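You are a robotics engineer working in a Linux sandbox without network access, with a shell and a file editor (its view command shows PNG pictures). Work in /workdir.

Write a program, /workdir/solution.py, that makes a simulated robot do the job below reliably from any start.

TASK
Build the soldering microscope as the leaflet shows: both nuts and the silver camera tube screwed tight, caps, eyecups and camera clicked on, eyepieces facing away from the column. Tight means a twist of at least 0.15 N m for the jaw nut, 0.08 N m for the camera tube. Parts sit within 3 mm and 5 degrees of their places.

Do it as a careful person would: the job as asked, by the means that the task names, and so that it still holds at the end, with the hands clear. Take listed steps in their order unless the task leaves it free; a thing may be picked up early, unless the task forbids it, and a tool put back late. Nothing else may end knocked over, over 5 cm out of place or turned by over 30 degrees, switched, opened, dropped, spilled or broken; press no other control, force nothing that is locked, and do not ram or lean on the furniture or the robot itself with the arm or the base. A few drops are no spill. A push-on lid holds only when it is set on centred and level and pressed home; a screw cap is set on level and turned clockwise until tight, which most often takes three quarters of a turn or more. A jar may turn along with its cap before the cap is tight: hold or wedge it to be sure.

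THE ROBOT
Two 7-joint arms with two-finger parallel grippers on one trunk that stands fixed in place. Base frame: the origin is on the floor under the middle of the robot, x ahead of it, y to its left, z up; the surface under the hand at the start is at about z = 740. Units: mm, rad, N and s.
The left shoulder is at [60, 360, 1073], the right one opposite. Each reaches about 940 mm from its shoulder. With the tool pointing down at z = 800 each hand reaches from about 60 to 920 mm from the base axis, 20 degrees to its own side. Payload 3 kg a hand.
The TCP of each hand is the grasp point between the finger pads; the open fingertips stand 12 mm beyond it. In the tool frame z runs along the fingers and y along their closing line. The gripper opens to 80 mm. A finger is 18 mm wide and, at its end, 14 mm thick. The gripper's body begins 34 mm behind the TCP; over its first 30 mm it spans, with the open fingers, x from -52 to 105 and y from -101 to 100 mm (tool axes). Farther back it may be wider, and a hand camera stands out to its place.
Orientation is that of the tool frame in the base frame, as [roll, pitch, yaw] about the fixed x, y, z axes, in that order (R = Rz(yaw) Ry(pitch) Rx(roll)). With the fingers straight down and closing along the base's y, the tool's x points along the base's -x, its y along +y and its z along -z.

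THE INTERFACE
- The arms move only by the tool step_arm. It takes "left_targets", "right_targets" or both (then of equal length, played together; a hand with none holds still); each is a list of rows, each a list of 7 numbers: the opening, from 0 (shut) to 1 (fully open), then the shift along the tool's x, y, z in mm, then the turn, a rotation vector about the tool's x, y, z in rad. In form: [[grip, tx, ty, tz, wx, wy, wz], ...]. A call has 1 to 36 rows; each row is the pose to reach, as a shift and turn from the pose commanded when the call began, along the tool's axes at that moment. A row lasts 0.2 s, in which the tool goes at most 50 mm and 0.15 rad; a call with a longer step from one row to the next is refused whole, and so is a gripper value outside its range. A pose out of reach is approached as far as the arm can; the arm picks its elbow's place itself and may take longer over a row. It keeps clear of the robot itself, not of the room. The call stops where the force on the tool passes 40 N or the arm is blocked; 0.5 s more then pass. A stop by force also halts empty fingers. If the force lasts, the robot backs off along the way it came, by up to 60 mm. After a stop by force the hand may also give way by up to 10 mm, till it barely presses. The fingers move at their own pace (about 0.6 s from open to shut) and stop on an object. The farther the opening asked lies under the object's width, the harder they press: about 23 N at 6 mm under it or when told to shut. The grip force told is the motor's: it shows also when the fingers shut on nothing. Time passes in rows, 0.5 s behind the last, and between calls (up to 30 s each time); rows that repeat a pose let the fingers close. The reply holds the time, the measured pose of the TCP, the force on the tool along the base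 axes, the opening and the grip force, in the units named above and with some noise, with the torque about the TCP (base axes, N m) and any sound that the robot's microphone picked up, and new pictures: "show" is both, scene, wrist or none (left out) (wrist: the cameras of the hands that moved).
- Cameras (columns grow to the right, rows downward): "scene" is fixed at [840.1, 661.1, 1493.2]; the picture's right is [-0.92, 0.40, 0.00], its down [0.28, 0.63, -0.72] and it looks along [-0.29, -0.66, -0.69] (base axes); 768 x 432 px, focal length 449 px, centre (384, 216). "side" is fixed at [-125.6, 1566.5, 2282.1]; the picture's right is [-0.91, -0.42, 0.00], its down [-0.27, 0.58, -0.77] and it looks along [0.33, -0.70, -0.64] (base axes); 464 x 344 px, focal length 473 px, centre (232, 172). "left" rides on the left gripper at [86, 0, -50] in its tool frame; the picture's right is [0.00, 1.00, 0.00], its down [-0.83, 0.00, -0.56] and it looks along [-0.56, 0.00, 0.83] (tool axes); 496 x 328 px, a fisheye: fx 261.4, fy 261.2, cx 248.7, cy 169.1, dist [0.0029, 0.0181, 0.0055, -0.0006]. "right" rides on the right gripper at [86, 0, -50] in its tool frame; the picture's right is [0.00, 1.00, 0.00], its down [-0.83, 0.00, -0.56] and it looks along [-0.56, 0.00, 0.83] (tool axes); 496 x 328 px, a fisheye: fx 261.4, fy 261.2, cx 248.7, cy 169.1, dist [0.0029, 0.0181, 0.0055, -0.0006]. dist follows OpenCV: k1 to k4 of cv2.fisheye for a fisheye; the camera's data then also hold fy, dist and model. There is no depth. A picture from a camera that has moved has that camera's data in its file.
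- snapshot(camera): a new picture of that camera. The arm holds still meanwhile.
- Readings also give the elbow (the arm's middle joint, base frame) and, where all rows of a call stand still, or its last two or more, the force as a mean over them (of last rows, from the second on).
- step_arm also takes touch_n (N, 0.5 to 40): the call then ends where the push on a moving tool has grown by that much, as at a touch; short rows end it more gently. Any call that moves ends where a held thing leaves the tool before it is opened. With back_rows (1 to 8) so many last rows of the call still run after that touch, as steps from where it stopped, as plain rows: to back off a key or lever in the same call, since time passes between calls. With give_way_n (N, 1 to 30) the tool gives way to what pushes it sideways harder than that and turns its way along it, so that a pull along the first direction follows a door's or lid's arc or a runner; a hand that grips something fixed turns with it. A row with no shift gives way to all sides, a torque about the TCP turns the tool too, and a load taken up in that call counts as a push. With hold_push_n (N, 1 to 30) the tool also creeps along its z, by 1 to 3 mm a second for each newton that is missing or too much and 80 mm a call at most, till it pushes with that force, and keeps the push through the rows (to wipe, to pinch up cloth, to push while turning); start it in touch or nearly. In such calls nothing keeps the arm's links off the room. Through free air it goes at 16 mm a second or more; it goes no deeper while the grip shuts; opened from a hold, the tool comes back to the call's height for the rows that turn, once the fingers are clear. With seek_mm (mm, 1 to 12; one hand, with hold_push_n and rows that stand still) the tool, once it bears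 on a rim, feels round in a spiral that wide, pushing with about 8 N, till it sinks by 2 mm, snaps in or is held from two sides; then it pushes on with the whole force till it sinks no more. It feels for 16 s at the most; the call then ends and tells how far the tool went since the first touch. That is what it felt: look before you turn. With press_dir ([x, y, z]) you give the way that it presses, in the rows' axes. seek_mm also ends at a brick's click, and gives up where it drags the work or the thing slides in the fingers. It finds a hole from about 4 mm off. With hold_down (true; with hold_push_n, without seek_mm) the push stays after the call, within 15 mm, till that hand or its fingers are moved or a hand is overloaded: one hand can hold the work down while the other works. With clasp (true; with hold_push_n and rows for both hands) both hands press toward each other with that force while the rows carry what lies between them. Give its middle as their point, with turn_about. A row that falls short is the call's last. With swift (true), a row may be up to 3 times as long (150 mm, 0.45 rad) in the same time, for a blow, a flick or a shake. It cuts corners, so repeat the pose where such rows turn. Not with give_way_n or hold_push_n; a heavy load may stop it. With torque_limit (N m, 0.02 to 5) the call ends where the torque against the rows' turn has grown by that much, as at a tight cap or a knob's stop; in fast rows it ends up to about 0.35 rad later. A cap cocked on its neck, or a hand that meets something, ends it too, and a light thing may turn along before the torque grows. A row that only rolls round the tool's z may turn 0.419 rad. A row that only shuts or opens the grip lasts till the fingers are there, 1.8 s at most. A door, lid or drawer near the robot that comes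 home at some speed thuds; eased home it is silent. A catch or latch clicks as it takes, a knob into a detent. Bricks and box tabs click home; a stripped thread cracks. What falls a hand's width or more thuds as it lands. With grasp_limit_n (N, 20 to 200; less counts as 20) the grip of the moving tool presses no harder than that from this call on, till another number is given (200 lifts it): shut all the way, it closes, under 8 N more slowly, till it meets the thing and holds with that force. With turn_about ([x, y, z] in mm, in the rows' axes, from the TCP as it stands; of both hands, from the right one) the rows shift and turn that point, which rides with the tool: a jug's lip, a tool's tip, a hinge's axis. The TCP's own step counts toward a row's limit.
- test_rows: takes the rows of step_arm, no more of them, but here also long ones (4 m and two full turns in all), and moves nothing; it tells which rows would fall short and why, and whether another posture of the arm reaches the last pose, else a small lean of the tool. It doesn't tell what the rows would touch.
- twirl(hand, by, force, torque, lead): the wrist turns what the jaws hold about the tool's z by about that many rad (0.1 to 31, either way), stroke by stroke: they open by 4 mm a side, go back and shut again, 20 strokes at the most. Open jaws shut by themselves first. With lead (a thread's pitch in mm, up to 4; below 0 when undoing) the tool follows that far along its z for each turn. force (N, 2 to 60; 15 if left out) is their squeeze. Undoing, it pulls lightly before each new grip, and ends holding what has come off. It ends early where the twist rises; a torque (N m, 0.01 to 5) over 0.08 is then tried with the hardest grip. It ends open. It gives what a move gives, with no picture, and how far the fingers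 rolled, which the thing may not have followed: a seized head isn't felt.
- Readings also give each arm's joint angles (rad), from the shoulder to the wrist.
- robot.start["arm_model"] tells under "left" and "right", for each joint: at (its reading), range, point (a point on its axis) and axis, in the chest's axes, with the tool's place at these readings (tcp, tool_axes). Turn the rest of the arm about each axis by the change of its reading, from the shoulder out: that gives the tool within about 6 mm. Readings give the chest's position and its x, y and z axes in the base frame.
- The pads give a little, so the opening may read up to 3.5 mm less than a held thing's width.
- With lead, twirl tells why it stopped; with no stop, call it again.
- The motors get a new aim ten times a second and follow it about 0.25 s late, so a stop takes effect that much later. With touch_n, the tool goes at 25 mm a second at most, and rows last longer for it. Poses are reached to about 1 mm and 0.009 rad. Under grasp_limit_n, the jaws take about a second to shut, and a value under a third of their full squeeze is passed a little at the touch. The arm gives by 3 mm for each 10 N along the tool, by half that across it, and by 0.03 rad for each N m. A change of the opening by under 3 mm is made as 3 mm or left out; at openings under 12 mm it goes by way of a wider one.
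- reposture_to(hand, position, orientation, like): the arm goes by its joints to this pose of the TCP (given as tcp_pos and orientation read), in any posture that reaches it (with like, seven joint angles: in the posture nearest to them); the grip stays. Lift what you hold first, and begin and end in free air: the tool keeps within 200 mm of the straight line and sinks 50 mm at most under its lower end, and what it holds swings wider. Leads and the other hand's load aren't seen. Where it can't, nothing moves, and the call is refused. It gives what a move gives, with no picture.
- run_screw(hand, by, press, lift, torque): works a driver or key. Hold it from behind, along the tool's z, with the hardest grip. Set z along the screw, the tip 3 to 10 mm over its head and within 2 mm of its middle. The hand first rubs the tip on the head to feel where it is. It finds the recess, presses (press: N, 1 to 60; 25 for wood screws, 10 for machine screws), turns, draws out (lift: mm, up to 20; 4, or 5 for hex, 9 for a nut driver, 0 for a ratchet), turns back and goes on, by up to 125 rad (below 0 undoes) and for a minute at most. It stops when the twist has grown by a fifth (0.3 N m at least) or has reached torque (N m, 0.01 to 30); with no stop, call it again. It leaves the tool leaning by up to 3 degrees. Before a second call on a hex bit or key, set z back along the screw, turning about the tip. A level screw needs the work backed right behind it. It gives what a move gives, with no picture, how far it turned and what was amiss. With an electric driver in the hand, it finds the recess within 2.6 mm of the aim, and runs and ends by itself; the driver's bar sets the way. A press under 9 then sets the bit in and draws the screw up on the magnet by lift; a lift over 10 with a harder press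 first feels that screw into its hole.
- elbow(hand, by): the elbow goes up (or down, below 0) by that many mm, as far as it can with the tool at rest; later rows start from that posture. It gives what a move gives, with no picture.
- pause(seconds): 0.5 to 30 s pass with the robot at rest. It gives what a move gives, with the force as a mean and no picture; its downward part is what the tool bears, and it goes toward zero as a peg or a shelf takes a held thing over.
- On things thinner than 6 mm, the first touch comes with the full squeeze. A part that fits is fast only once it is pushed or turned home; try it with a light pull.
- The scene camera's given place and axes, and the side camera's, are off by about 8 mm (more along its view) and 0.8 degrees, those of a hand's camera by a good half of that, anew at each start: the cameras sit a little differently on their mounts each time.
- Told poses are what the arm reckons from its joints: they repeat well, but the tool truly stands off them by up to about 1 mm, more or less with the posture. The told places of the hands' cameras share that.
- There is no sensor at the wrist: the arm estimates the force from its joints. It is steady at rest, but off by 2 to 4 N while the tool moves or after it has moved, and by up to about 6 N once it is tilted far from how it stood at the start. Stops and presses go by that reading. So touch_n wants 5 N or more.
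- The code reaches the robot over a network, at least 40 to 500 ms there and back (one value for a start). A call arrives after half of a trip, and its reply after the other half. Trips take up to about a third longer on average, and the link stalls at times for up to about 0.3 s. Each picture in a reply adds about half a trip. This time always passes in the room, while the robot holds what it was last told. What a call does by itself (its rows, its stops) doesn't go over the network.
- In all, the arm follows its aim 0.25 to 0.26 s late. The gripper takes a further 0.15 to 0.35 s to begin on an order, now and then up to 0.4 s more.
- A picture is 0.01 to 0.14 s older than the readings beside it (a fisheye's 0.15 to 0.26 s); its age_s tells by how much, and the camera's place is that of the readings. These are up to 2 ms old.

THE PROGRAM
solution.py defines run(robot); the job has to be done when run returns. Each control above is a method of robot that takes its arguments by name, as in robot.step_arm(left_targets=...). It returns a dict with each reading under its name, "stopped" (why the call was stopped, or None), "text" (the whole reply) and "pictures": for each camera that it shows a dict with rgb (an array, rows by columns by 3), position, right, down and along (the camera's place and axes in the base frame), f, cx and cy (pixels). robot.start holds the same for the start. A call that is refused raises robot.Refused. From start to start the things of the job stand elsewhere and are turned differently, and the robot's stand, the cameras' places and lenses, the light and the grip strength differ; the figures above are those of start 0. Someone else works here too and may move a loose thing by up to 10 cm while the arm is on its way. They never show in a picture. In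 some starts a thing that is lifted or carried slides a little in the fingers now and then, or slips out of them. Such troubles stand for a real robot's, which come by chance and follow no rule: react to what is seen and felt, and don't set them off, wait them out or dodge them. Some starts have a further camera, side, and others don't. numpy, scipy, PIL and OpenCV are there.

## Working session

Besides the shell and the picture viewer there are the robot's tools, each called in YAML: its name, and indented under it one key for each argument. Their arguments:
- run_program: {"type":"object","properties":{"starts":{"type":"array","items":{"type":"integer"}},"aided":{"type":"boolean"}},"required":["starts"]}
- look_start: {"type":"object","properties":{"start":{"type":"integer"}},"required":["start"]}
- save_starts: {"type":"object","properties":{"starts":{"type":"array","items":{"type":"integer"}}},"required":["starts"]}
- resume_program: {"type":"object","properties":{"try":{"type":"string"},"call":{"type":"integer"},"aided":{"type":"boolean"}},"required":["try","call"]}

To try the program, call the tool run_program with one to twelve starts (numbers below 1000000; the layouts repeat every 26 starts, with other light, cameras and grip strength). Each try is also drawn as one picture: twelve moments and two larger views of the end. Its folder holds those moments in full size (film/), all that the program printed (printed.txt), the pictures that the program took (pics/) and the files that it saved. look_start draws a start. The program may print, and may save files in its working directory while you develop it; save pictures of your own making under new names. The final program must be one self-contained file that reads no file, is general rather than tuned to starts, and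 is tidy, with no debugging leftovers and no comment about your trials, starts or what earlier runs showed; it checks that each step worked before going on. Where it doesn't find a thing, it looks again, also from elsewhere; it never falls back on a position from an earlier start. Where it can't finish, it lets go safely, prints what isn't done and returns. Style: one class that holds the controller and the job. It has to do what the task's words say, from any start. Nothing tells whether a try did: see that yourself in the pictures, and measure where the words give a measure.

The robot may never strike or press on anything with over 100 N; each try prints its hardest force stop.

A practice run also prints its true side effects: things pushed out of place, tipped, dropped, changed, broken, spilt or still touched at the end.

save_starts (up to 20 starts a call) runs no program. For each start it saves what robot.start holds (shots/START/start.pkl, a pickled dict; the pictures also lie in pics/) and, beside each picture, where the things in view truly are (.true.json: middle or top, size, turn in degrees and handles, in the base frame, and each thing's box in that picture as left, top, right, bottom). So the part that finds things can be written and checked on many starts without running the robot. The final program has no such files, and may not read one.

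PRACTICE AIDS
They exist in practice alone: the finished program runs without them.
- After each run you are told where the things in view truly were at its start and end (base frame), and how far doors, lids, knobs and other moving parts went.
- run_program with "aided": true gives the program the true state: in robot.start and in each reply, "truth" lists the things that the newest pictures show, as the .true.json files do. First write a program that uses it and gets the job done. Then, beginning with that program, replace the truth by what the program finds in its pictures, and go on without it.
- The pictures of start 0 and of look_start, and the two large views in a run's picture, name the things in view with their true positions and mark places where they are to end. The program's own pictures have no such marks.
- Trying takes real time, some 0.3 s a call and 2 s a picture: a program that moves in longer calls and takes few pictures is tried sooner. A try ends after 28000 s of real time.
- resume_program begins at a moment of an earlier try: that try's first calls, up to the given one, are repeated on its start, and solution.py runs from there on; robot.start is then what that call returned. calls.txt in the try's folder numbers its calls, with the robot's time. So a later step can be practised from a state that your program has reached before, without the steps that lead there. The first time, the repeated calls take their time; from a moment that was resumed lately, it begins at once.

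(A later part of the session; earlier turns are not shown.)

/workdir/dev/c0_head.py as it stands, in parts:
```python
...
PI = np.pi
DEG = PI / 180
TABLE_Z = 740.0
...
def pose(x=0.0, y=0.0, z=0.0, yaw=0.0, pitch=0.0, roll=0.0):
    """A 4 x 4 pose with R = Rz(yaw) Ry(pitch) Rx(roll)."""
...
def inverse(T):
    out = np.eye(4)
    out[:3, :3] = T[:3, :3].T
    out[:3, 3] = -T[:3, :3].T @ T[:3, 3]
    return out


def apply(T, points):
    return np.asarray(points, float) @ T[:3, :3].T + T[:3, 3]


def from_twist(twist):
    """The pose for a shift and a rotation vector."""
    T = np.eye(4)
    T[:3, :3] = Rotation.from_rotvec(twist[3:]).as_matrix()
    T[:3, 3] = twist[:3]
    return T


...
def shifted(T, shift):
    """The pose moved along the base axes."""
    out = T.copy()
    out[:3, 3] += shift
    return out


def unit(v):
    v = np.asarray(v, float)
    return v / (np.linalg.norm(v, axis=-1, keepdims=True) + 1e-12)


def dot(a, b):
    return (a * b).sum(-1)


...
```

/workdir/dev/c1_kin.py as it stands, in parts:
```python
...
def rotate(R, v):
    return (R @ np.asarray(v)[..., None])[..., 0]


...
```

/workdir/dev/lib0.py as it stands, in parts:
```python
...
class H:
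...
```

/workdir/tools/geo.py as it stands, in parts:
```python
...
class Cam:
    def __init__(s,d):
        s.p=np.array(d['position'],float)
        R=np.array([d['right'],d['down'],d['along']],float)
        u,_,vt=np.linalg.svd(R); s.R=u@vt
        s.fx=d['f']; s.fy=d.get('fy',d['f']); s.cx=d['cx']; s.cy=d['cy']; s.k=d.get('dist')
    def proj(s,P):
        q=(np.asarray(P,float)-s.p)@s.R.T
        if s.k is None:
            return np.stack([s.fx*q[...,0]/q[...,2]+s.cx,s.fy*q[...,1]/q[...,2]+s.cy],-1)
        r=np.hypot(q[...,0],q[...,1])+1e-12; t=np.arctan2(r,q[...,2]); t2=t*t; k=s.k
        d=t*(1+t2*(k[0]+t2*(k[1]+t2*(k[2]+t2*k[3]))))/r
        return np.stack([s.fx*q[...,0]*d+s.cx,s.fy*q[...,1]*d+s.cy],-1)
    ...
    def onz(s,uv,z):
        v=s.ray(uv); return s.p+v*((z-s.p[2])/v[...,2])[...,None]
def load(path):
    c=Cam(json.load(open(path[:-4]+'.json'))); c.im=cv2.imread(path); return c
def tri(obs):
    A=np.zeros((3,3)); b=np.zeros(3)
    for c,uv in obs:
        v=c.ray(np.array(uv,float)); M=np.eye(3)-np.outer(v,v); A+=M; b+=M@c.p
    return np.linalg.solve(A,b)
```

```bash
cd /workdir; cat > dev/c2_solid.py <<'E'

# ---------------------------------------------------------------- solids

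SOLID = np.dtype([("T", float, (4, 4)), ("half", float, 3), ("round", bool), ("bore", float, 2),
                  ("round_bore", bool), ("colour", float, 3), ("vague", bool), ("drawn", bool)])

# Colours are relative to the bench top. Metal mirrors its surroundings, so its colour is vague.
COLOURS = {
    "bench": (1.0, 1.0, 1.0), "cream": (1.6, 1.52, 1.3), "white": (1.65, 1.6, 1.45),
    "black": (0.34, 0.33, 0.31), "foam": (0.52, 0.51, 0.49), "blue": (0.25, 0.45, 0.95),
    "cyan": (0.3, 0.95, 1.1), "green": (0.3, 0.7, 0.35), "red": (1.3, 0.25, 0.22),
    "glass": (0.42, 0.66, 0.85), "metal": (1.15, 1.15, 1.1), "unknown": (1.0, 1.0, 1.0),
}


def solid(colour, outer, z0, z1, at=None, bore=None, drawn=True):
    """A rod (outer is a radius) or a block (outer is two widths), perhaps with a bore."""
    s = np.zeros(1, SOLID)
    s["T"] = (np.eye(4) if at is None else at) @ pose(z=(z0 + z1) / 2)
    s["round"] = np.isscalar(outer)
    s["half"][0, :2] = outer if np.isscalar(outer) else np.divide(outer, 2)
    s["half"][0, 2] = (z1 - z0) / 2
    if bore is not None:
        s["round_bore"] = np.isscalar(bore)
        s["bore"] = bore if np.isscalar(bore) else np.divide(bore, 2)
    s["colour"] = COLOURS[colour]
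    s["vague"] = colour in ("metal", "unknown")
    s["drawn"] = drawn
    return s


def join(*shapes):
    return np.concatenate([np.zeros(0, SOLID), *shapes])


def placed(shape, T):
    out = shape.copy()
    out["T"] = T @ shape["T"]
    return out


def prism_span(o, d, half, is_round):
    """Where rays enter and leave endless upright prisms."""
    low, high = (-half - o) / d, (half - o) / d
    enter, leave = np.minimum(low, high).max(1), np.maximum(low, high).min(1)
    a, b = dot(d, d), dot(o, d)
    square = b * b - a * (dot(o, o) - half[:, 0] ** 2)
    root = np.where(square > 0, np.sqrt(abs(square)), -1e6)
    return np.where(is_round, (-b - root) / a, enter), np.where(is_round, (-b + root) / a, leave)


def cast(solids, origin, rays):
    """For each ray the distance, the solid, its surface normal and whether that is in a bore."""
    centre = solids["T"][:, :3, 3] - origin
    along = rays @ centre.T
    reach = dot(solids["half"], solids["half"])
    ray, which = np.nonzero((dot(centre, centre) - along ** 2 < reach) & (along > -np.sqrt(reach)))
    R = solids["T"][which, :3, :3]
    half, bore = solids["half"][which], solids["bore"][which]
    o = -np.einsum("nji,nj->ni", R, centre[which])
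    d = np.einsum("nji,nj->ni", R, rays[ray]) + 1e-9
    enter, leave = prism_span(o[:, :2], d[:, :2], half[:, :2], solids["round"][which])
    low, high = (-half[:, 2] - o[:, 2]) / d[:, 2], (half[:, 2] - o[:, 2]) / d[:, 2]
    on_end = np.minimum(low, high) > enter
    enter, leave = np.maximum(enter, np.minimum(low, high)), np.minimum(leave, np.maximum(low, high))
    bore_in, bore_out = prism_span(o[:, :2], d[:, :2], bore, solids["round_bore"][which])
    in_bore = (bore[:, 0] > 0) & (bore_in < enter) & (enter < bore_out)
    enter = np.where(in_bore, bore_out, enter)
    hits = np.flatnonzero((enter < leave) & (enter > 0))
    hits = hits[np.argsort(-enter[hits])]
    first = np.full(len(rays), -1)
    first[ray[hits]] = hits
    found, k = first >= 0, first[first >= 0]
    spot = o[k, :2] + d[k, :2] * enter[k, None]
    is_round = np.where(in_bore[k], solids["round_bore"][which[k]], solids["round"][which[k]])
    share = abs(spot) / np.where(in_bore[k, None], bore[k], half[k, :2])
    wall = np.where(is_round[:, None], unit(spot), np.sign(spot) * (share >= share[:, ::-1]))
    local = np.c_[np.where(in_bore[k, None], -wall, wall), np.zeros(len(k))]
    ends = on_end[k] & ~in_bore[k]
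    local[ends] = -np.sign(d[k][ends, 2:]) * [0, 0, 1]
    depth, index = np.full(len(rays), 1e5), np.full(len(rays), -1)
    normal, inside = np.zeros((len(rays), 3)), np.zeros(len(rays), bool)
    depth[found], index[found], inside[found] = enter[k], which[k], in_bore[k]
    normal[found] = np.einsum("nij,nj->ni", R[k], local)
    return depth, index, normal, inside


def shade(solids, origin, rays):
    """The expected colour along each ray, whether it is vague, and the distance."""
    depth, index, normal, inside = cast(solids, origin, rays)
    light = (0.7 + 0.3 * normal[:, 2]) * np.where(inside, 0.6, 1.0)
    return solids["colour"][index] * light[:, None], solids["vague"][index] | (index < 0), depth


def distances(solids, points):
    """The signed distance of each point from the nearest solid; bores count as filled."""
    points = np.asarray(points, float)
    best = np.full(points.shape[:-1], 1e3)
    low, high = points.reshape(-1, 3).min(0), points.reshape(-1, 3).max(0)
    centre = solids["T"][:, :3, 3]
    extent = np.einsum("nij,nj->ni", abs(solids["T"][:, :3, :3]), solids["half"])
    for s in solids[((centre - extent < high + 130) & (centre + extent > low - 130)).all(1)]:
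        x, y, z = np.moveaxis(abs((points - s["T"][:3, 3]) @ s["T"][:3, :3]), -1, 0)
        z = z - s["half"][2]
        if s["round"]:
            x, y = np.hypot(x, y) - s["half"][0], -1e3
        else:
            x, y = x - s["half"][0], y - s["half"][1]
        outside = np.sqrt(np.maximum(x, 0) ** 2 + np.maximum(y, 0) ** 2 + np.maximum(z, 0) ** 2)
        best = np.minimum(best, outside + np.minimum(np.maximum(np.maximum(x, y), z), 0))
    return best


def rim_points(half, is_round, spacing):
    """Points on the outline of a cross-section, scaled to unit size, and their tangents."""
    if is_round:
        count = max(10, int(2 * PI * half[0] / spacing))
        a = np.arange(count) * 2 * PI / count
        return np.c_[np.cos(a), np.sin(a)], np.c_[-np.sin(a), np.cos(a)]
    points, tangents = [], []
    for k in (0, 1):
        run = spread(half[k], spacing)
        for side in (-1, 1):
            points.append(np.roll(np.c_[run, np.full(len(run), side)], k, 1))
            tangents.append(np.tile(np.roll([1.0, 0.0], k), (len(run), 1)))
    return np.vstack(points), np.vstack(tangents)


def spread(half, spacing):
    count = int(np.clip(2 * half / spacing, 1, 30))
    return (np.arange(count) + 0.5) * 2 / count - 1


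def edge_points(solids, eye, spacing):
    """Points on the edges and outlines of solids as seen from the eye, and their tangents."""
    points, tangents, source = [], [], []
    for k, s in enumerate(solids):
        if not s["drawn"]:
            continue
        seen_from = apply(inverse(s["T"]), eye)
        sections = [(s["half"][:2], s["round"])]
        if s["bore"][0] > 0:
            sections.append((s["bore"], s["round_bore"]))
        for is_bore, (half, is_round) in enumerate(sections):
            rim, along = rim_points(half, is_round, spacing)
            ends = (-1, 1) if s["half"][2] > 0.3 else (np.sign(seen_from[2]),)
            spots = [np.c_[rim, np.full(len(rim), end)] for end in ends]
            ways = [np.c_[along, np.zeros(len(rim))] for _ in ends]
            corners = [(-1, -1), (-1, 1), (1, -1), (1, 1)]
            if is_round:
                off = np.arccos(min(1.0, half[0] / (np.hypot(*seen_from[:2]) + 1e-9)))
                a = np.arctan2(seen_from[1], seen_from[0]) + np.array([-off, off])
                corners = np.c_[np.cos(a), np.sin(a)]
            if not is_bore and s["half"][2] > 1.2:
                run = spread(s["half"][2], spacing)
                spots += [np.c_[np.tile(corner, (len(run), 1)), run] for corner in corners]
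                ways += [np.tile([0.0, 0.0, 1.0], (len(run), 1)) for _ in corners]
            spots = np.vstack(spots)
            points.append(apply(s["T"], spots * np.r_[half, s["half"][2]]))
            tangents.append(np.vstack(ways) @ s["T"][:3, :3].T)
            source.append(np.c_[spots, np.full(len(spots), k), np.full(len(spots), is_bore)])
    return np.vstack(points), np.vstack(tangents), np.vstack(source)

E
cat > dev/c3_view.py <<'E'

# ---------------------------------------------------------------- pictures

def camera_pose(picture):
    T = np.eye(4)
    u, _, vt = np.linalg.svd(np.array([picture["right"], picture["down"], picture["along"]], float).T)
    T[:3, :3], T[:3, 3] = u @ vt, picture["position"]
    return T


def make_view(picture, T, hand=None, blockers=None):
    """A picture with its camera's pose, and the solids that rode with that camera."""
    rgb = np.asarray(picture["rgb"], np.float32)
    return SimpleNamespace(
        image=cv2.GaussianBlur(rgb, (0, 0), 0.6), T=T, hand=hand,
        blockers=join() if blockers is None else blockers,
        focal=np.array([picture["f"], picture.get("fy", picture["f"])], float),
        centre=np.array([picture["cx"], picture["cy"]], float), lens=picture.get("dist"))


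def lens_gain(lens, angle):
    t = angle * angle
    return 1 + t * (lens[0] + t * (lens[1] + t * (lens[2] + t * lens[3])))


def project(view, points):
    """The pixels at which points of the base frame appear."""
    q = (points - view.T[:3, 3]) @ view.T[:3, :3]
    if view.lens is None:
        scale = 1 / np.maximum(q[..., 2], 1e-3)
    else:
        radius = np.hypot(q[..., 0], q[..., 1]) + 1e-9
        angle = np.minimum(np.arctan2(radius, q[..., 2]), 1.5)
        scale = angle * lens_gain(view.lens, angle) / radius
    return q[..., :2] * scale[..., None] * view.focal + view.centre


def pixel_rays(view, pixels):
    """The directions in the base frame along which pixels look."""
    flat = (pixels - view.centre) / view.focal
    if view.lens is None:
        return unit(np.concatenate([flat, np.ones_like(flat[..., :1])], -1)) @ view.T[:3, :3].T
    radius = np.linalg.norm(flat, axis=-1, keepdims=True) + 1e-9
    angle = radius
    for _ in range(5):
        angle = radius / lens_gain(view.lens, angle)
    return np.concatenate([flat / radius * np.sin(angle), np.cos(angle)], -1) @ view.T[:3, :3].T


def in_picture(view, pixels, margin=3):
    size = np.array(view.image.shape[1::-1])
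    return ((pixels > margin) & (pixels < size - 1 - margin)).all(-1)


def sample(image, pixels):
    flat = pixels.reshape(len(pixels), -1, 2).astype(np.float32)
    values = cv2.remap(image, flat, None, cv2.INTER_LINEAR, borderMode=cv2.BORDER_REPLICATE)
    return values.reshape(pixels.shape[:-1] + image.shape[2:])


def visible_edges(view, solids, others, pitch=3.5):
    """The edge points that the view should show clearly, with the colour step across each."""
    eye = view.T[:3, 3]
    spacing = pitch * np.linalg.norm(solids["T"][:, :3, 3].mean(0) - eye) / view.focal[0]
    points, tangents, source = edge_points(solids, eye, spacing)
    scene = join(solids, others, view.blockers)
    pixels = project(view, points)
    way = project(view, points + 0.2 * tangents) - pixels
    far = np.linalg.norm(points - eye, axis=1)
    keep = in_picture(view, pixels, 5) & (np.linalg.norm(way, axis=1) > 0.06 * view.focal[0] / far)
    keep[keep] = cast(scene, eye, unit(points[keep] - eye))[0] > far[keep] - 1.0
    points, pixels, far, source = points[keep], pixels[keep], far[keep], source[keep]
    across = unit(way[keep])[:, ::-1] * [1, -1]
    probes = pixels[:, None] + across[:, None] * np.array([-2.6, -0.5, 0.5, 2.6])[:, None]
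    colour, vague, depth = shade(scene, eye, pixel_rays(view, probes.reshape(-1, 2)))
    colour, vague, depth = colour.reshape(-1, 4, 3), vague.reshape(-1, 4), depth.reshape(-1, 4)
    steps = np.linalg.norm(np.diff(colour, axis=1), axis=2)
    unsure = vague[:, 1] | vague[:, 2]
    jump = abs(depth[:, 1] - depth[:, 2]) > 4
    contrast = np.where(unsure & (jump | (steps[:, 1] > 0.05)), np.maximum(steps[:, 1], 0.3), steps[:, 1])
    trust = np.clip(contrast / 0.6, 0, 1) * np.clip(1.3 - steps[:, ::2].max(1) / (contrast + 1e-6), 0, 1)
    trust = np.where(jump & (contrast < 0.15), 0.12, trust)
    trust *= np.where(jump | (points[:, 2] > TABLE_Z + 1.5), 1.0, 0.3)
    keep = (trust > 0.1) & (depth.min(1) > far - 25)
    step = unit(colour[:, 2] - colour[:, 1]) * (steps[:, 1] > np.where(unsure, 0.9, 0.3))[:, None]
    return SimpleNamespace(points=points[keep], pixels=pixels[keep], across=across[keep],
                           step=step[keep], trust=trust[keep], source=source[keep])


def edge_strength(change, level, step):
    """How clearly a change of colour shows an expected step (of any kind, if that is zero)."""
    size = np.where(step.any(-1), dot(change, step), 0.8 * np.sqrt(dot(change, change)))
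    return np.maximum(size, 0) / (0.05 * level + 3.0)


def find_edges(view, edges, reach):
    """Notes the three clearest colour steps across each edge point: their offsets and strengths."""
    offsets = np.arange(-reach - 1, reach + 1.1, 0.5)
    along = edges.across[:, ::-1] * [1, -1]
    line = edges.pixels[:, None] + edges.across[:, None] * offsets[:, None]
    profile = sum(sample(view.image, line + k * along[:, None]) for k in (-1.1, 0, 1.1)) / 3
    level = profile.mean((1, 2))[:, None]
    strength = edge_strength(profile[:, 2:] - profile[:, :-2], level, edges.step[:, None])
    strength = ndimage.gaussian_filter1d(strength, 0.8, axis=1)
    before, mid, after = strength[:, :-2], strength[:, 1:-1], strength[:, 2:]
    peaks = np.where((mid > before) & (mid >= after), mid, 0)
    spot = offsets[2:-2] + 0.25 * (before - after) / np.minimum(before - 2 * mid + after, -1e-9)
    top = np.argsort(-peaks, axis=1)[:, :3]
    edges.strength = np.take_along_axis(peaks, top, 1)
    edges.offset = np.where(edges.strength > 0, np.take_along_axis(spot, top, 1), 99.0)


def match_edges(view, edges, points, width):
    """Each point's miss in pixels, its weight, and its change for a shift of the point."""
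    pixels = project(view, points)
    slope = np.stack([dot(project(view, points + 0.1 * e) - pixels, edges.across) * 10
                      for e in np.eye(3)], 1)
    misses = edges.offset - dot(pixels - edges.pixels, edges.across)[:, None]
    clear = edges.strength ** 2 / (edges.strength ** 2 + 1)
    weights = clear * edges.strength / (edges.strength.max(1, keepdims=True) + 1e-6)
    weights = weights / (1 + (misses / width) ** 2) ** 2
    best = weights.argmax(1)[:, None]
    return (np.take_along_axis(misses, best, 1)[:, 0],
            np.take_along_axis(weights, best, 1)[:, 0] * edges.trust, slope)

E
cat > /tmp/m.py <<'E'
import sys,pickle; sys.path.insert(0,'tools')
from geo import *
np.set_printoptions(precision=1,suppress=True,linewidth=160)
def L(run,k):
    r,h,name,t=pickle.load(open(f'runs/{run}/v{k:03d}.pkl','rb')); c=Cam(r['pictures'][h]); c.t=t; c.r=r; return c
def uv(c,X,Y,half,s):
    n=int(2*half*s); x=n-1-X%n; y=n-1-Y%n; return c.proj(c.t)+np.array([x,y])/s-half
def T(run,half,s,obs,o,yaw):
    P=tri([(L(run,k),uv(L(run,k),X,Y,half,s)) for k,X,Y in obs])-o
    c,s=np.cos(np.radians(yaw)),np.sin(np.radians(yaw)); return np.array([c*P[0]+s*P[1],-s*P[0]+c*P[1],P[2]])
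def Z(run,half,s,k,X,Y,z,o,yaw):
    P=L(run,k).onz(uv(L(run,k),X,Y,half,s),740+z)-o
    c,s=np.cos(np.radians(yaw)),np.sin(np.radians(yaw)); return np.array([c*P[0]+s*P[1],-s*P[0]+c*P[1],P[2]])
r='005_start19'; o=[535,26,740]
print('socket',T(r,130,1.35,[(11,170,540),(12,521,523),(13,862,513),(14,1237,518)],o,0))
print(T(r,130,1.35,[(12,453,570),(13,822,572),(14,1156,540)],o,0),T(r,130,1.35,[(12,590,570),(13,941,540),(14,1281,563)],o,0), T(r,130,1.35,[(12,472,637),(13,833,641)],o,0))
print('pin',Z(r,130,1.35,19,1553,563,16,o,0),Z(r,130,1.35,19,1553,536,24,o,0))
o=[567,427,740]; y=175+90
for X,Y,z in ((24,1231,13),(147,1231,13),(85,1167,13),(40,1231,13),(132,1231,13),(150,1207,18),(186,1187,44),(265,1187,44),(184,1270,44),(222,1153,25),(222,1185,25),(197,1165,25),(250,1165,25),(276,1175,58),(298,1200,58),(298,1248,58),(275,1272,58)): print('arm',Z(r,130,1.35,28,X,Y,z,o,y))
r='004_start0'; o=[659,-211,740]; y=15
print('stud',T(r,150,1.45,[(21,202,138),(22,637,181),(23,1149,199),(24,1452,228)],o,y))
print('tubeL',T(r,150,1.45,[(21,167,308),(22,591,283),(23,983,178)],o,y),T(r,150,1.45,[(21,324,270),(22,766,240),(23,1035,297),(24,1632,251)],o,y))
print('corner',T(r,150,1.45,[(21,140,117),(22,582,176),(23,1147,163),(24,1413,194)],o,y),T(r,150,1.45,[(21,246,92),(22,678,159),(23,1208,231),(24,1410,283)],o,y))
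for X,Y in((168,232),(272,215),(215,243)): print(Z(r,150,1.45,21,X,Y,108,o,y))
o=[540,263,740]; y=55
print('stud',T(r,150,1.45,[(38,768,666),(39,1018,720),(40,1410,695)],o,y),T(r,150,1.45,[(38,808,737),(39,996,808),(40,1377,770)],o,y))
for a in ([(38,572,634),(39,1085,594)],[(38,797,799),(39,1058,855)],[(38,668,701),(39,1021,670)],[(38,603,604),(39,1147,608)]): print(T(r,150,1.45,a,o,y))
for X,Y,z in((173,575,17),(227,565,17),(150,579,19),(237,562,19),(140,516,19),(222,499,19),(155,607,23),(134,517,23),(254,586,23),(227,495,23),(176,494,11)): print(Z(r,150,1.45,37,X,Y,z,o,y))
o=[411,151,740]; y=-99
for X,Y,z in((1462,90,13),(1686,124,13),(1441,212,13),(1527,99,16),(1617,114,16),(1475,54,3),(1683,87,3),(1441,254,3),(1500,60,12),(1521,63,12),(1635,84,12),(1655,87,12),(1467,250,12)): print('board',Z(r,85,2.05,29,X,Y,z,o,y))
o=[541,398,740]; y=149
for X,Y,z in((1127,537,10),(1237,606,10),(1177,464,10),(1286,531,10),(1197,437,2),(1300,499,2),(1206,535,10),(1192,535,10)): print('jaw',Z(r,85,2.05,33,X,Y,z,o,y))
o=[385,-327,740]
print('tube',T(r,75,2.3,[(1,603,190),(2,815,232)],o,0),T(r,75,2.3,[(0,120,112),(3,1135,190)],o,0),[Z(r,75,2.3,0,X,Y,13,o,0) for X,Y in((114,160),(175,90),(276,168),(228,236))])
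E
python3 /tmp/m.py
```

```text
socket [84.8  1.1 67. ]
[84.8 17.3 48.2] [ 85.5 -16.3  48.3] [ 71.4  17.8 -26.2]
pin [-26.2  69.5  16. ] [-22.9  70.3  24. ]
arm [-85.   -6.3  13. ]
arm [-15.   1.  13.]
arm [-55.4  35.2  13. ]
arm [-75.   -5.1  13. ]
arm [-23.    0.2  13. ]
arm [-14.3  12.8  18. ]
arm [ 4.1 15.5 44. ]
arm [40.7 18.7 44. ]
arm [  6.3 -22.3  44. ]
arm [21.6 44.2 25. ]
arm [22.3 25.6 25. ]
arm [ 8.6 35.9 25. ]
arm [36.9 38.5 25. ]
arm [42.5 18.9 58. ]
arm [52.1  8.3 58. ]
arm [ 51.8 -12.5  58. ]
arm [ 42.2 -22.7  58. ]
stud [ 30.   -0.9 105.4]
tubeL [-31.5  27.9 118.5] [-35.4 -20.7 106.1]
corner [ 36.4  14.5 120.7] [ 55.8 -17.9  82.3]
[ -1.3  20.2 108. ]
[ -5.4 -21.4 108. ]
[-10.1   3.3 108. ]
stud [-11.   -9.1  10. ] [-20.    1.1   7.1]
[27.1 13.  18. ]
[-68.5 -12.8 -48.7]
[-18.4  16.7  16.3]
[ 34.  -12.4  13.6]
[31.4  8.3 17. ]
[ 29.9 -12.1  17. ]
[31.7 16.9 19. ]
[ 29.6 -15.8  19. ]
[56.9 15.4 19. ]
[ 55.3 -17.1  19. ]
[20.5 16.9 23. ]
[55.5 17.3 23. ]
[ 18.8 -18.8  23. ]
[ 54.8 -18.8  23. ]
[65.8 -0.3 11. ]
board [-29.3  16.3  13. ]
board [28.7 16.6 13. ]
board [-29.  -15.4  13. ]
board [-12.1  16.5  16. ]
board [10.4 16.3 16. ]
board [-29.8  28.2   3. ]
board [28.8 28.1  3. ]
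board [-29.2 -28.    3. ]
board [-21.2  25.9  12. ]
board [-15.6  26.   12. ]
board [14.3 25.2 12. ]
board [19.6 25.2 12. ]
board [-21.  -23.8  12. ]
jaw [ 14.9 -16.3  10. ]
jaw [15.3 14.9 10. ]
jaw [ -6.8 -15.4  10. ]
jaw [-6.3 15.6 10. ]
jaw [-15.9 -15.6   2. ]
jaw [-15.7  15.6   2. ]
jaw [ 4.3 -0.4 10. ]
jaw [ 6.  -3.3 10. ]
tube [-10.9 -17.3  16.2] [12.7 12.6 17.2] [array([ 2.9, 14.9, 13. ]), array([21.4, -0.9, 13. ]), array([  0.6, -27.2,  13. ]), array([-17. , -14.5,  13. ])]
```

```bash
cd /workdir; cat > dev/dims.py <<'E'
# offline: part models with named dimensions, for fitting
D0=dict(
 base=dict(L=240,W=170,h=15,sx=85,sw=44,sh=70,hole=22.5,px=-25,py=66,pr=3,ph=24),
 holder=dict(L=154,W=52,h=11,bw=22,bh=17,p0=31.5,p1=57,pw=35,ph=19,r0=20,rw=38.5,rh=23,sx=44,sr=3,sh=35,hx=66,hr=3.3),
 board=dict(L=62,W=34,h=1.6,sl=23,sw=33.6,sh=4),
 tray=dict(L=60,W=58,h=3,rx=18,rw=6,rl=52,rh=12),
 jaw=dict(back=11.5,top=11,nose=20.5,W=34,h=10,nh=2,hr=3.5),
 nut=dict(r=12,h=14,hr=3),
 column=dict(w=20,h=198.5,tw=17,th=200),
 block=dict(w=60,h=30,hole=22),
 sleeve=dict(r=18.5,h=70,hr=14.6),
 arm=dict(bw=42,bh=58,hole=22.5,m0=-58,mw=38,mh=44,mz=0,n0=-80,nw=26,nh=18,rx=-110,ro=34,ri=27,rh=14,kx=-40,kz=25,kr=14,k0=22,k1=36),
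 cap=dict(w=28,h=16),
 ring=dict(r0=25,h0=27,r1=29.5,h1=37,ri=21.5),
 lens=dict(r0=19.5,h0=17,r1=26,h1=29,ri=17,red0=19,red1=21),
 camera=dict(r=22,h=28,r2=20,h2=30,rt=16),
 cup=dict(r0=16,h0=12,r1=18,h1=18,ri=15,ri0=13),
 eyepiece=dict(r0=11.5,h0=18,r1=15,h1=40,r2=13.5,h2=47,rg=10),
 tube=dict(r=13,h=33,ri=9,nr=7,nh=39),
 head=dict(r0=16,h0=18,r1=27,h1=68,z0=42,z1=54,rb=27.5,b0=-20,b1=40,bw=48,bz=68,bh=102,sx=20,sr=7,sh=107,
           tx=-44,ty=31,tz=113,tilt=40,tr=15,ti=12,tl=22,cr=17,cl=55),
 stand=dict(r=38,h=22,ri=18),
)
def MODEL(name,d):
    d=SimpleNamespace(**d); S=solid
    if name=='base': return join(S('cream',(d.L,d.W),0,d.h),S('cream',(d.sw,d.sw),d.h,d.sh,pose(d.sx),(d.hole,d.hole)),*[S('metal',d.pr,d.h,d.ph,pose(d.px,s*d.py)) for s in(-1,1)])
    if name=='holder': return join(S('blue',(d.L,d.W),0,d.h),S('blue',(2*d.p0,d.bw),d.h,d.bh),*[x for s in(-1,1) for x in (
        S('blue',(d.p1-d.p0,d.pw),d.h,d.ph,pose(s*(d.p0+d.p1)/2)),S('metal',d.sr,d.ph,d.sh,pose(s*d.sx)),S('black',d.hr,d.h,d.h+0.1,pose(s*d.hx)),
        *[S('blue',(d.p1-d.r0,(d.rw-d.pw)/2),d.h,d.rh,pose(s*(d.p1+d.r0)/2,t*(d.rw+d.pw)/4)) for t in(-1,1)])])
    if name=='board': return join(S('green',(d.L,d.W),0,d.h),S('metal',(d.sl,d.sw),d.h,d.sh))
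    if name=='tray': return join(S('cyan',(d.L,d.W),0,d.h),*[S('cyan',(d.rw,d.rl),d.h,d.rh,pose(s*d.rx)) for s in(-1,1)])
    if name=='jaw':
        a=np.arctan2(d.h-d.nh,d.nose-d.top); l=np.hypot(d.h-d.nh,d.nose-d.top)
        return join(S('metal',(d.back+d.top,d.W),0,d.h,pose((d.top-d.back)/2)),S('metal',(l,d.W),-0.5,0,pose((d.top+d.nose)/2,0,(d.h+d.nh)/2,pitch=a)),S('black',d.hr,d.h,d.h+0.1))
    if name=='nut': return S('black',d.r,0,d.h,bore=d.hr)
    if name=='column': return join(S('metal',(d.w,d.w),0,d.h))
    if name=='block': return S('foam',(d.w,d.w),0,d.h,bore=(d.hole,d.hole))
    if name=='sleeve': return S('black',d.r,0,d.h,bore=d.hr)
    if name=='arm': return join(S('cream',(d.bw,d.bw),0,d.bh,bore=(d.hole,d.hole)),S('cream',(-d.bw/2-d.m0,d.mw),d.mz,d.mh,pose((d.m0-d.bw/2)/2)),S('cream',(d.m0-d.n0,d.nw),0,d.nh,pose((d.m0+d.n0)/2)),
        S('cream',d.ro,0,d.rh,pose(d.rx),d.ri),*[S('black',d.kr,d.k0,d.k1,pose(d.kx,0,d.kz,roll=s*PI/2)) for s in(-1,1)])
    if name=='cap': return S('black',(d.w,d.w),0,d.h)
    if name=='ring': return join(S('white',d.r0,0,d.h0,bore=d.ri),S('white',d.r1,d.h0,d.h1,bore=d.ri))
    if name=='lens': return join(S('black',d.r0,0,d.h0),S('black',d.r1,d.h0,d.h1,bore=d.ri),S('red',d.r1+0.05,d.red0,d.red1,bore=d.r1-1))
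    if name=='camera': return join(S('red',d.r,0,d.h),S('red',d.r2,d.h,d.h2),S('black',d.rt,d.h2,d.h2+0.2))
    if name=='cup': return join(S('black',d.r0,0,d.h0,bore=d.ri0),S('black',d.r1,d.h0,d.h1,bore=d.ri))
    if name=='eyepiece': return join(S('metal',d.r0,0,d.h0),S('black',d.r1,d.h0,d.h1),S('black',d.r2,d.h1,d.h2),S('glass',d.rg,d.h2,d.h2+0.2))
    if name=='tube': return join(S('metal',d.r,0,d.h),S('black',d.ri,-0.2,0),S('black',d.nr,d.h,d.nh))
    if name=='head':
        t=[pose(d.tx,s*d.ty,d.tz,pitch=-d.tilt*DEG) for s in(-1,1)]
        return join(S('black',d.r0,0,d.h0),S('cream',d.r1,d.h0,d.h1),S('black',d.rb,d.z0,d.z1),S('cream',(d.b1-d.b0,d.bw),d.bz,d.bh,pose((d.b0+d.b1)/2)),S('metal',d.sr,d.bh,d.sh,pose(d.sx)),
            *[S('black',d.tr,-d.tl,0,T,d.ti) for T in t],*[S('cream',d.cr,-d.cl,-d.tl,T) for T in t])
    if name=='stand': return S('foam',d.r,0,d.h,bore=d.ri)
E
cat > dev/c4_hand.py <<'E'

def hand_solids(opening):
    """The gripper in its tool frame, as it stands in the way of its own camera."""
    parts = [solid("unknown", (42, 204), -105, -34)]
    for side in (-1, 1):
        parts += [solid("unknown", (19, 16), -8, 12.5, pose(0, side * (opening / 2 + 7))),
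                  solid("unknown", (22, 24), -34, -7, pose(0, side * (opening / 2 + 16)))]
    return join(*parts)

E
cat > tools/core.py <<'E'
import glob,pickle,json,sys,time,os
for f in sorted(glob.glob('/workdir/dev/c[0-8]_*.py')): exec(compile(open(f).read(),f,'exec'))
np.set_printoptions(precision=2,suppress=True,linewidth=170)
def overlay(view,solids,others,centre,half,s,edges=None,gain=1.0,all_=False,label=''):
    u=project(view,np.array(centre,float))
    M=np.array([[s,0,s*(half-u[0])],[0,s,s*(half-u[1])]])
    o=cv2.warpAffine(view.image[...,::-1],M,(int(2*half*s),)*2,flags=cv2.INTER_CUBIC)
    o=(255*np.clip(o*gain/np.percentile(view.image,97),0,1)**0.8).astype(np.uint8).copy()
    if solids is not None and len(solids):
        eye=view.T[:3,3]
        if all_:
            P,_,_=edge_points(solids,eye,1.5); k=cast(join(solids,others,view.blockers),eye,unit(P-eye))[0]>np.linalg.norm(P-eye,axis=1)-1; uv=project(view,P[k])
        else: uv=visible_edges(view,solids,others).pixels
        for p in uv: cv2.circle(o,tuple(np.round(((p-u+half)*s)*16).astype(int).tolist()),10,(0,255,0),-1,cv2.LINE_AA,4)
    o=cv2.rotate(o,cv2.ROTATE_180)
    cv2.putText(o,label,(2,14),cv2.FONT_HERSHEY_SIMPLEX,0.5,(0,255,255),1)
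    return o
def grid(ims,cols,out):
    ims=list(ims)
    while len(ims)%cols: ims.append(ims[0]*0)
    cv2.imwrite(out,np.vstack([np.hstack(ims[i:i+cols]) for i in range(0,len(ims),cols)]))
E
cat > tools/ba.py <<'E'
# offline bundle adjustment of dims, poses and hand-eye
exec(open('/workdir/tools/core.py').read()); exec(open('/workdir/dev/dims.py').read())
import copy
from scipy.sparse import lil_matrix
def truth_things(start):
    out=[]
    for t in json.load(open(f'/workdir/shots/{start}/pics/000_scene.true.json'))['things']:
        x,y,z=t['centre']; a=t['yaw']*DEG; T=pose(x,y,740,a); n=t['name']
        m={'microscope base':[('base',pose(yaw=PI/2))],'board holder':[('holder',pose())],'phone circuit board':[('board',pose(z=12)),('tray',pose())],
           'holder jaw':[('jaw',pose(4.4,yaw=PI))],'square column':[('column',pose(z=5)),('block',pose())],'height sleeve':[('sleeve',pose())],
           'focus arm':[('arm',pose(yaw=PI/2)@pose(61.5))],'ring light':[('ring',pose())],'objective lens':[('lens',pose())],
           'microscope head':[('head',pose(yaw=PI/2)@pose(8,0,4)),('stand',pose(yaw=PI/2)@pose(8))],'eyepiece':[('eyepiece',pose())],'jaw nut':[('nut',pose())],'column cap':[('cap',pose())]}[n]
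        out+=[SimpleNamespace(kind=k,T=T@o) for k,o in m]
    return out
def load_views(run,ids=None):
    vs=[]
    for f in sorted(glob.glob(f'/workdir/runs/{run}/v*.pkl')):
        k=int(f[-7:-4])
        if ids is not None and k not in ids: continue
        r,h,name,t=pickle.load(open(f,'rb')); p=r['pictures'][h]
        tool=np.eye(4); tool[:3,:3]=Rotation.from_euler('xyz',r[h+'_orientation']).as_matrix(); tool[:3,3]=r[h+'_tcp_pos']
        v=make_view(p,camera_pose(p),h,placed(hand_solids(r[h+'_grip_width']),tool)); v.told=v.T.copy(); v.k=k; v.name=name; v.tool=tool; v.off=np.zeros(6); v.run=run; v.t=t
        vs.append(v)
    return vs
TABLE=solid('bench',(3000,3000),700,740,drawn=False)
class BA:
    def __init__(s): s.D=copy.deepcopy(D0); s.views=[]; s.things=[]; s.he={}
    def add(s,run,start,ids=None,extra=()):
        vs=load_views(run,ids); s.views+=vs
        for t in truth_things(start)+[SimpleNamespace(kind=k,T=T) for k,T in extra]: t.run=run; s.things.append(t)
        for v in vs: s.he.setdefault((run,v.hand),np.zeros(6))
    def sync(s):
        for v in s.views: v.T=shifted(v.told,v.off[:3])@from_twist(s.he[v.run,v.hand]+np.r_[0,0,0,v.off[3:]])
    def sol(s,t): return placed(MODEL(t.kind,s.D[t.kind]),t.T)
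    def others(s,t): return join(TABLE,*[s.sol(o) for o in s.things if o is not t and o.run==t.run])
    def step(s,kinds,free,reach,width,maxd=330,sig=1.0,iters=3,voff=0.25,fixhe=False):
        s.sync(); obs=[]
        for t in s.things:
            if t.kind not in kinds: continue
            so=s.sol(t); ot=s.others(t)
            for v in s.views:
                c=so['T'][:,:3,3].mean(0)
                if v.run!=t.run or np.linalg.norm(c-v.T[:3,3])>maxd or not in_picture(v,project(v,c),-40): continue
                e=visible_edges(v,so,ot)
                if len(e.points)<5: continue
                find_edges(v,e,reach); obs.append((t,v,e))
        def pts(t,e,d):
            m=MODEL(t.kind,d); k=e.source[:,3].astype(int); sc=m['half'][k].copy(); b=e.source[:,4]>0; sc[b,:2]=m['bore'][k][b]
            return apply(t.T,np.einsum('nij,nj->ni',m['T'][k,:3,:3],e.source[:,:3]*sc)+m['T'][k,:3,3])
        idx={}; n=0; pri=[]
        def reg(key,sg):
            nonlocal n
            if key not in idx: idx[key]=n; n+=len(sg); pri.extend(sg)
            return idx[key]
        for key in s.he: reg(key,[1e-3]*3+[1e-6]*3 if fixhe else [5]*3+[0.01]*3)
        for v in s.views: reg(id(v),[voff]*3+[0.0006]*3)
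        for t,v,e in obs:
            reg(id(t),[5,5,0.2,0.3 if t.kind in('tube',) else 1e-4] if t.kind!='tube' else [5,5,0.2,1.0])
            if t.kind in free:
                for k in s.D[t.kind]: reg((t.kind,k),[1e-3 if k in FIX.get(t.kind,()) else sig])
        for it in range(iters):
            s.sync(); H=np.diag(1/np.array(pri)**2); g=np.zeros(n); st={}
            for key,h in s.he.items():
                if not fixhe: g[idx[key]:idx[key]+6]-=h/np.array(pri[idx[key]:idx[key]+6])**2
            for v in s.views: g[idx[id(v)]:idx[id(v)]+6]-=v.off/np.array(pri[idx[id(v)]:idx[id(v)]+6])**2
            for t,v,e in obs:
                P=pts(t,e,s.D[t.kind]); r,w,sl=match_edges(v,e,P,width)
                q=apply(inverse(v.T),P); gc=sl@v.T[:3,:3]; Jc=-np.c_[gc,np.cross(q,gc)]
                rel=P-t.T[:3,3]
                J=[Jc,-sl,Jc[:,3:],sl[:,:2],np.cross(rel,sl)[:,2:],sl[:,2:]]; I=[*range(idx[v.run,v.hand],idx[v.run,v.hand]+6),*range(idx[id(v)],idx[id(v)]+6),*range(idx[id(t)],idx[id(t)]+4)]
                if t.kind in free:
                    for k in s.D[t.kind]:
                        J.append(dot(pts(t,e,{**s.D[t.kind],k:s.D[t.kind][k]+0.01})-P,sl)[:,None]*100); I.append(idx[t.kind,k])
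                J=np.hstack(J); W=w/0.6**2
                H[np.ix_(I,I)]+=J.T@(J*W[:,None]); g[I]+=J.T@(W*r)
                a=st.setdefault(t.kind,np.zeros(3)); a+=[(w*r*r).sum(),w.sum(),e.trust.sum()]
            x=np.linalg.solve(H,g)
            for key in s.he: s.he[key]+=x[idx[key]:idx[key]+6]
            for v in s.views: v.off+=x[idx[id(v)]:idx[id(v)]+6]
            for t in s.things:
                if id(t) in idx:
                    d=x[idx[id(t)]:idx[id(t)]+4]; p=t.T[:3,3]+[d[0],d[1],d[3]]; t.T=pose(yaw=d[2])@t.T; t.T[:3,3]=p
            for kind in free:
                for k in s.D[kind]:
                    if (kind,k) in idx: s.D[kind][k]+=x[idx[kind,k]]
        s.sync(); s.st={k:(round(float(np.sqrt(a[0]/a[1])),2),round(float(a[1]/a[2]),2)) for k,a in st.items()}
    def show(s,kind,run,ids,half,sc,nth=0):
        ts=[t for t in s.things if t.kind in kind.split('+') and t.run==run]
        out=[]
        for v in s.views:
            if v.run==run and v.k in ids:
                t=min([t for t in ts if t.kind==kind.split('+')[0]],key=lambda t:np.linalg.norm(t.T[:2,3]-v.t[:2]))
                so=join(s.sol(t),*[s.sol(o) for o in ts if o.kind!=t.kind])
                out.append(overlay(v,so,TABLE,s.sol(t)['T'][:,:3,3].mean(0) if kind[:4] not in('base','colu') else v.t,half,sc,all_=True,label=f'{v.k}'))
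        return out
    def dims(s,kinds):
        for k in kinds: print(k,', '.join(f'{a}={b:.2f}' for a,b in s.D[k].items()))
FIX={}
E
cat > /tmp/b1.py <<'E'
exec(open('/workdir/tools/ba.py').read())
b=BA(); A='004_start0'; B='005_start19'
b.add(A,0,set(range(48))-{45},[('camera',pose(478,-522,740)),('cup',pose(481,-188,740)),('cup',pose(550,-207,740)),('tube',pose(385-8,-327-17,753,52*DEG,PI/2))])
b.add(B,19,set(range(34))-{3,4,6,7,8})
K=['sleeve','nut','ring','lens','cap','holder','base','camera','cup','tray','block','eyepiece']
t0=time.time()
for reach,w in((16,8),(12,4),(8,2),(5,1.5)):
    b.step(K,[],reach,w,voff=0.05); print(b.st,time.time()-t0)
for k,h in b.he.items(): print(k,h[:3],h[3:]/DEG)
for reach,w in((6,2),(4,1.5),(3,1)):
    b.step(K,K,reach,w,sig=0.5); print(b.st,time.time()-t0)
for k,h in b.he.items(): print(k,h[:3],h[3:]/DEG)
b.dims(K)
pickle.dump(b,open('/tmp/ba1.pkl','wb'))
grid(b.show('head+stand',A,[21,22,23,24],130,1.7)+b.show('head+stand',B,[0,1],130,1.7)+b.show('arm',B,[28,29,30,31],130,1.7)+b.show('holder',A,[38,39],130,1.7),4,'view/a.png')
E
python3 /tmp/b1.py
```

```text
{'base': (1.79, 0.67), 'holder': (2.27, 0.63), 'tray': (1.99, 0.62), 'block': (3.01, 0.6), 'sleeve': (2.25, 0.74), 'ring': (1.28, 0.84), 'lens': (5.62, 0.18), 'eyepiece': (2.47, 0.67), 'nut': (4.03, 0.45), 'cap': (1.62, 0.78), 'camera': (2.76, 0.58), 'cup': (3.06, 0.59)} 1.859278678894043
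{'base': (1.13, 0.62), 'holder': (1.32, 0.59), 'tray': (1.16, 0.62), 'block': (2.36, 0.39), 'sleeve': (1.96, 0.47), 'ring': (0.78, 0.81), 'lens': (1.39, 0.6), 'eyepiece': (1.26, 0.67), 'nut': (1.31, 0.67), 'cap': (0.93, 0.8), 'camera': (1.93, 0.5), 'cup': (1.74, 0.53)} 3.6234376430511475
{'base': (0.75, 0.51), 'holder': (0.84, 0.48), 'tray': (0.93, 0.47), 'block': (1.3, 0.25), 'sleeve': (1.57, 0.27), 'ring': (0.57, 0.73), 'lens': (1.95, 0.09), 'eyepiece': (1.08, 0.03), 'nut': (0.84, 0.56), 'cap': (0.7, 0.7), 'camera': (1.4, 0.23), 'cup': (1.75, 0.17)} 5.343279838562012
{'base': (0.6, 0.47), 'holder': (0.68, 0.43), 'tray': (0.85, 0.38), 'block': (0.93, 0.22), 'sleeve': (1.37, 0.21), 'ring': (0.54, 0.65), 'lens': (0.93, 0.34), 'eyepiece': (0.8, 0.36), 'nut': (0.75, 0.43), 'cap': (0.59, 0.66), 'camera': (1.06, 0.18), 'cup': (1.41, 0.13)} 6.893390655517578
('004_start0', 'right') [ 0.67 -1.34 -6.18] [ 0.25 -0.05  0.2 ]
('004_start0', 'left') [-0.46  3.2  -7.26] [ 0.4   0.2  -0.04]
('005_start19', 'right') [ 8.98  5.3  -1.3 ] [ 0.19 -0.18  0.27]
('005_start19', 'left') [-1.07  1.54  3.9 ] [ 0.06 -0.05 -0.28]
{'base': (0.62, 0.58), 'holder': (0.64, 0.57), 'tray': (0.46, 0.66), 'block': (0.67, 0.54), 'sleeve': (1.07, 0.47), 'ring': (0.52, 0.75), 'lens': (0.58, 0.65), 'eyepiece': (0.56, 0.69), 'nut': (0.41, 0.78), 'cap': (0.3, 0.87), 'camera': (1.15, 0.31), 'cup': (0.62, 0.65)} 9.392328977584839
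{'base': (0.51, 0.57), 'holder': (0.5, 0.57), 'tray': (0.38, 0.65), 'block': (0.25, 0.75), 'sleeve': (0.9, 0.36), 'ring': (0.46, 0.71), 'lens': (0.38, 0.69), 'eyepiece': (0.4, 0.69), 'nut': (0.33, 0.77), 'cap': (0.26, 0.86), 'camera': (0.66, 0.48), 'cup': (0.46, 0.58)} 11.870723724365234
{'base': (0.39, 0.5), 'holder': (0.37, 0.52), 'tray': (0.32, 0.6), 'block': (0.21, 0.72), 'sleeve': (0.62, 0.34), 'ring': (0.37, 0.63), 'lens': (0.32, 0.63), 'eyepiece': (0.3, 0.65), 'nut': (0.26, 0.73), 'cap': (0.22, 0.82), 'camera': (0.45, 0.5), 'cup': (0.32, 0.52)} 14.312117338180542
('004_start0', 'right') [ 0.72 -1.65 -5.63] [ 0.27 -0.03  0.17]
('004_start0', 'left') [-0.38  2.07 -7.43] [ 0.03  0.16 -0.05]
('005_start19', 'right') [ 7.54  2.99 -2.13] [-0.33  0.03  0.39]
('005_start19', 'left') [-1.19  1.3   3.23] [-0.03 -0.05 -0.24]
sleeve r=18.07, h=69.87, hr=14.33
nut r=11.81, h=13.40, hr=2.99
ring r0=26.10, h0=25.61, r1=29.61, h1=36.06, ri=21.25
lens r0=20.45, h0=17.56, r1=25.88, h1=28.05, ri=16.22, red0=20.58, red1=23.69
cap w=27.74, h=15.10
holder L=153.65, W=51.63, h=11.51, bw=22.00, bh=17.48, p0=31.72, p1=59.75, pw=34.60, ph=19.22, r0=21.10, rw=41.30, rh=21.39, sx=45.98, sr=2.17, sh=35.52, hx=67.90, hr=3.20
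base L=239.94, W=169.93, h=16.77, sx=85.34, sw=44.37, sh=69.37, hole=20.98, px=-24.88, py=68.24, pr=2.81, ph=25.87
camera r=21.43, h=33.68, r2=21.51, h2=37.03, rt=15.88
cup r0=16.21, h0=12.74, r1=18.03, h1=16.19, ri=17.93, ri0=12.70
tray L=61.67, W=59.58, h=2.52, rx=19.05, rw=5.21, rl=53.33, rh=11.30
block w=63.93, h=34.65, hole=24.45
eyepiece r0=11.20, h0=18.62, r1=14.58, h1=39.37, r2=12.09, h2=46.27, rg=8.82
```

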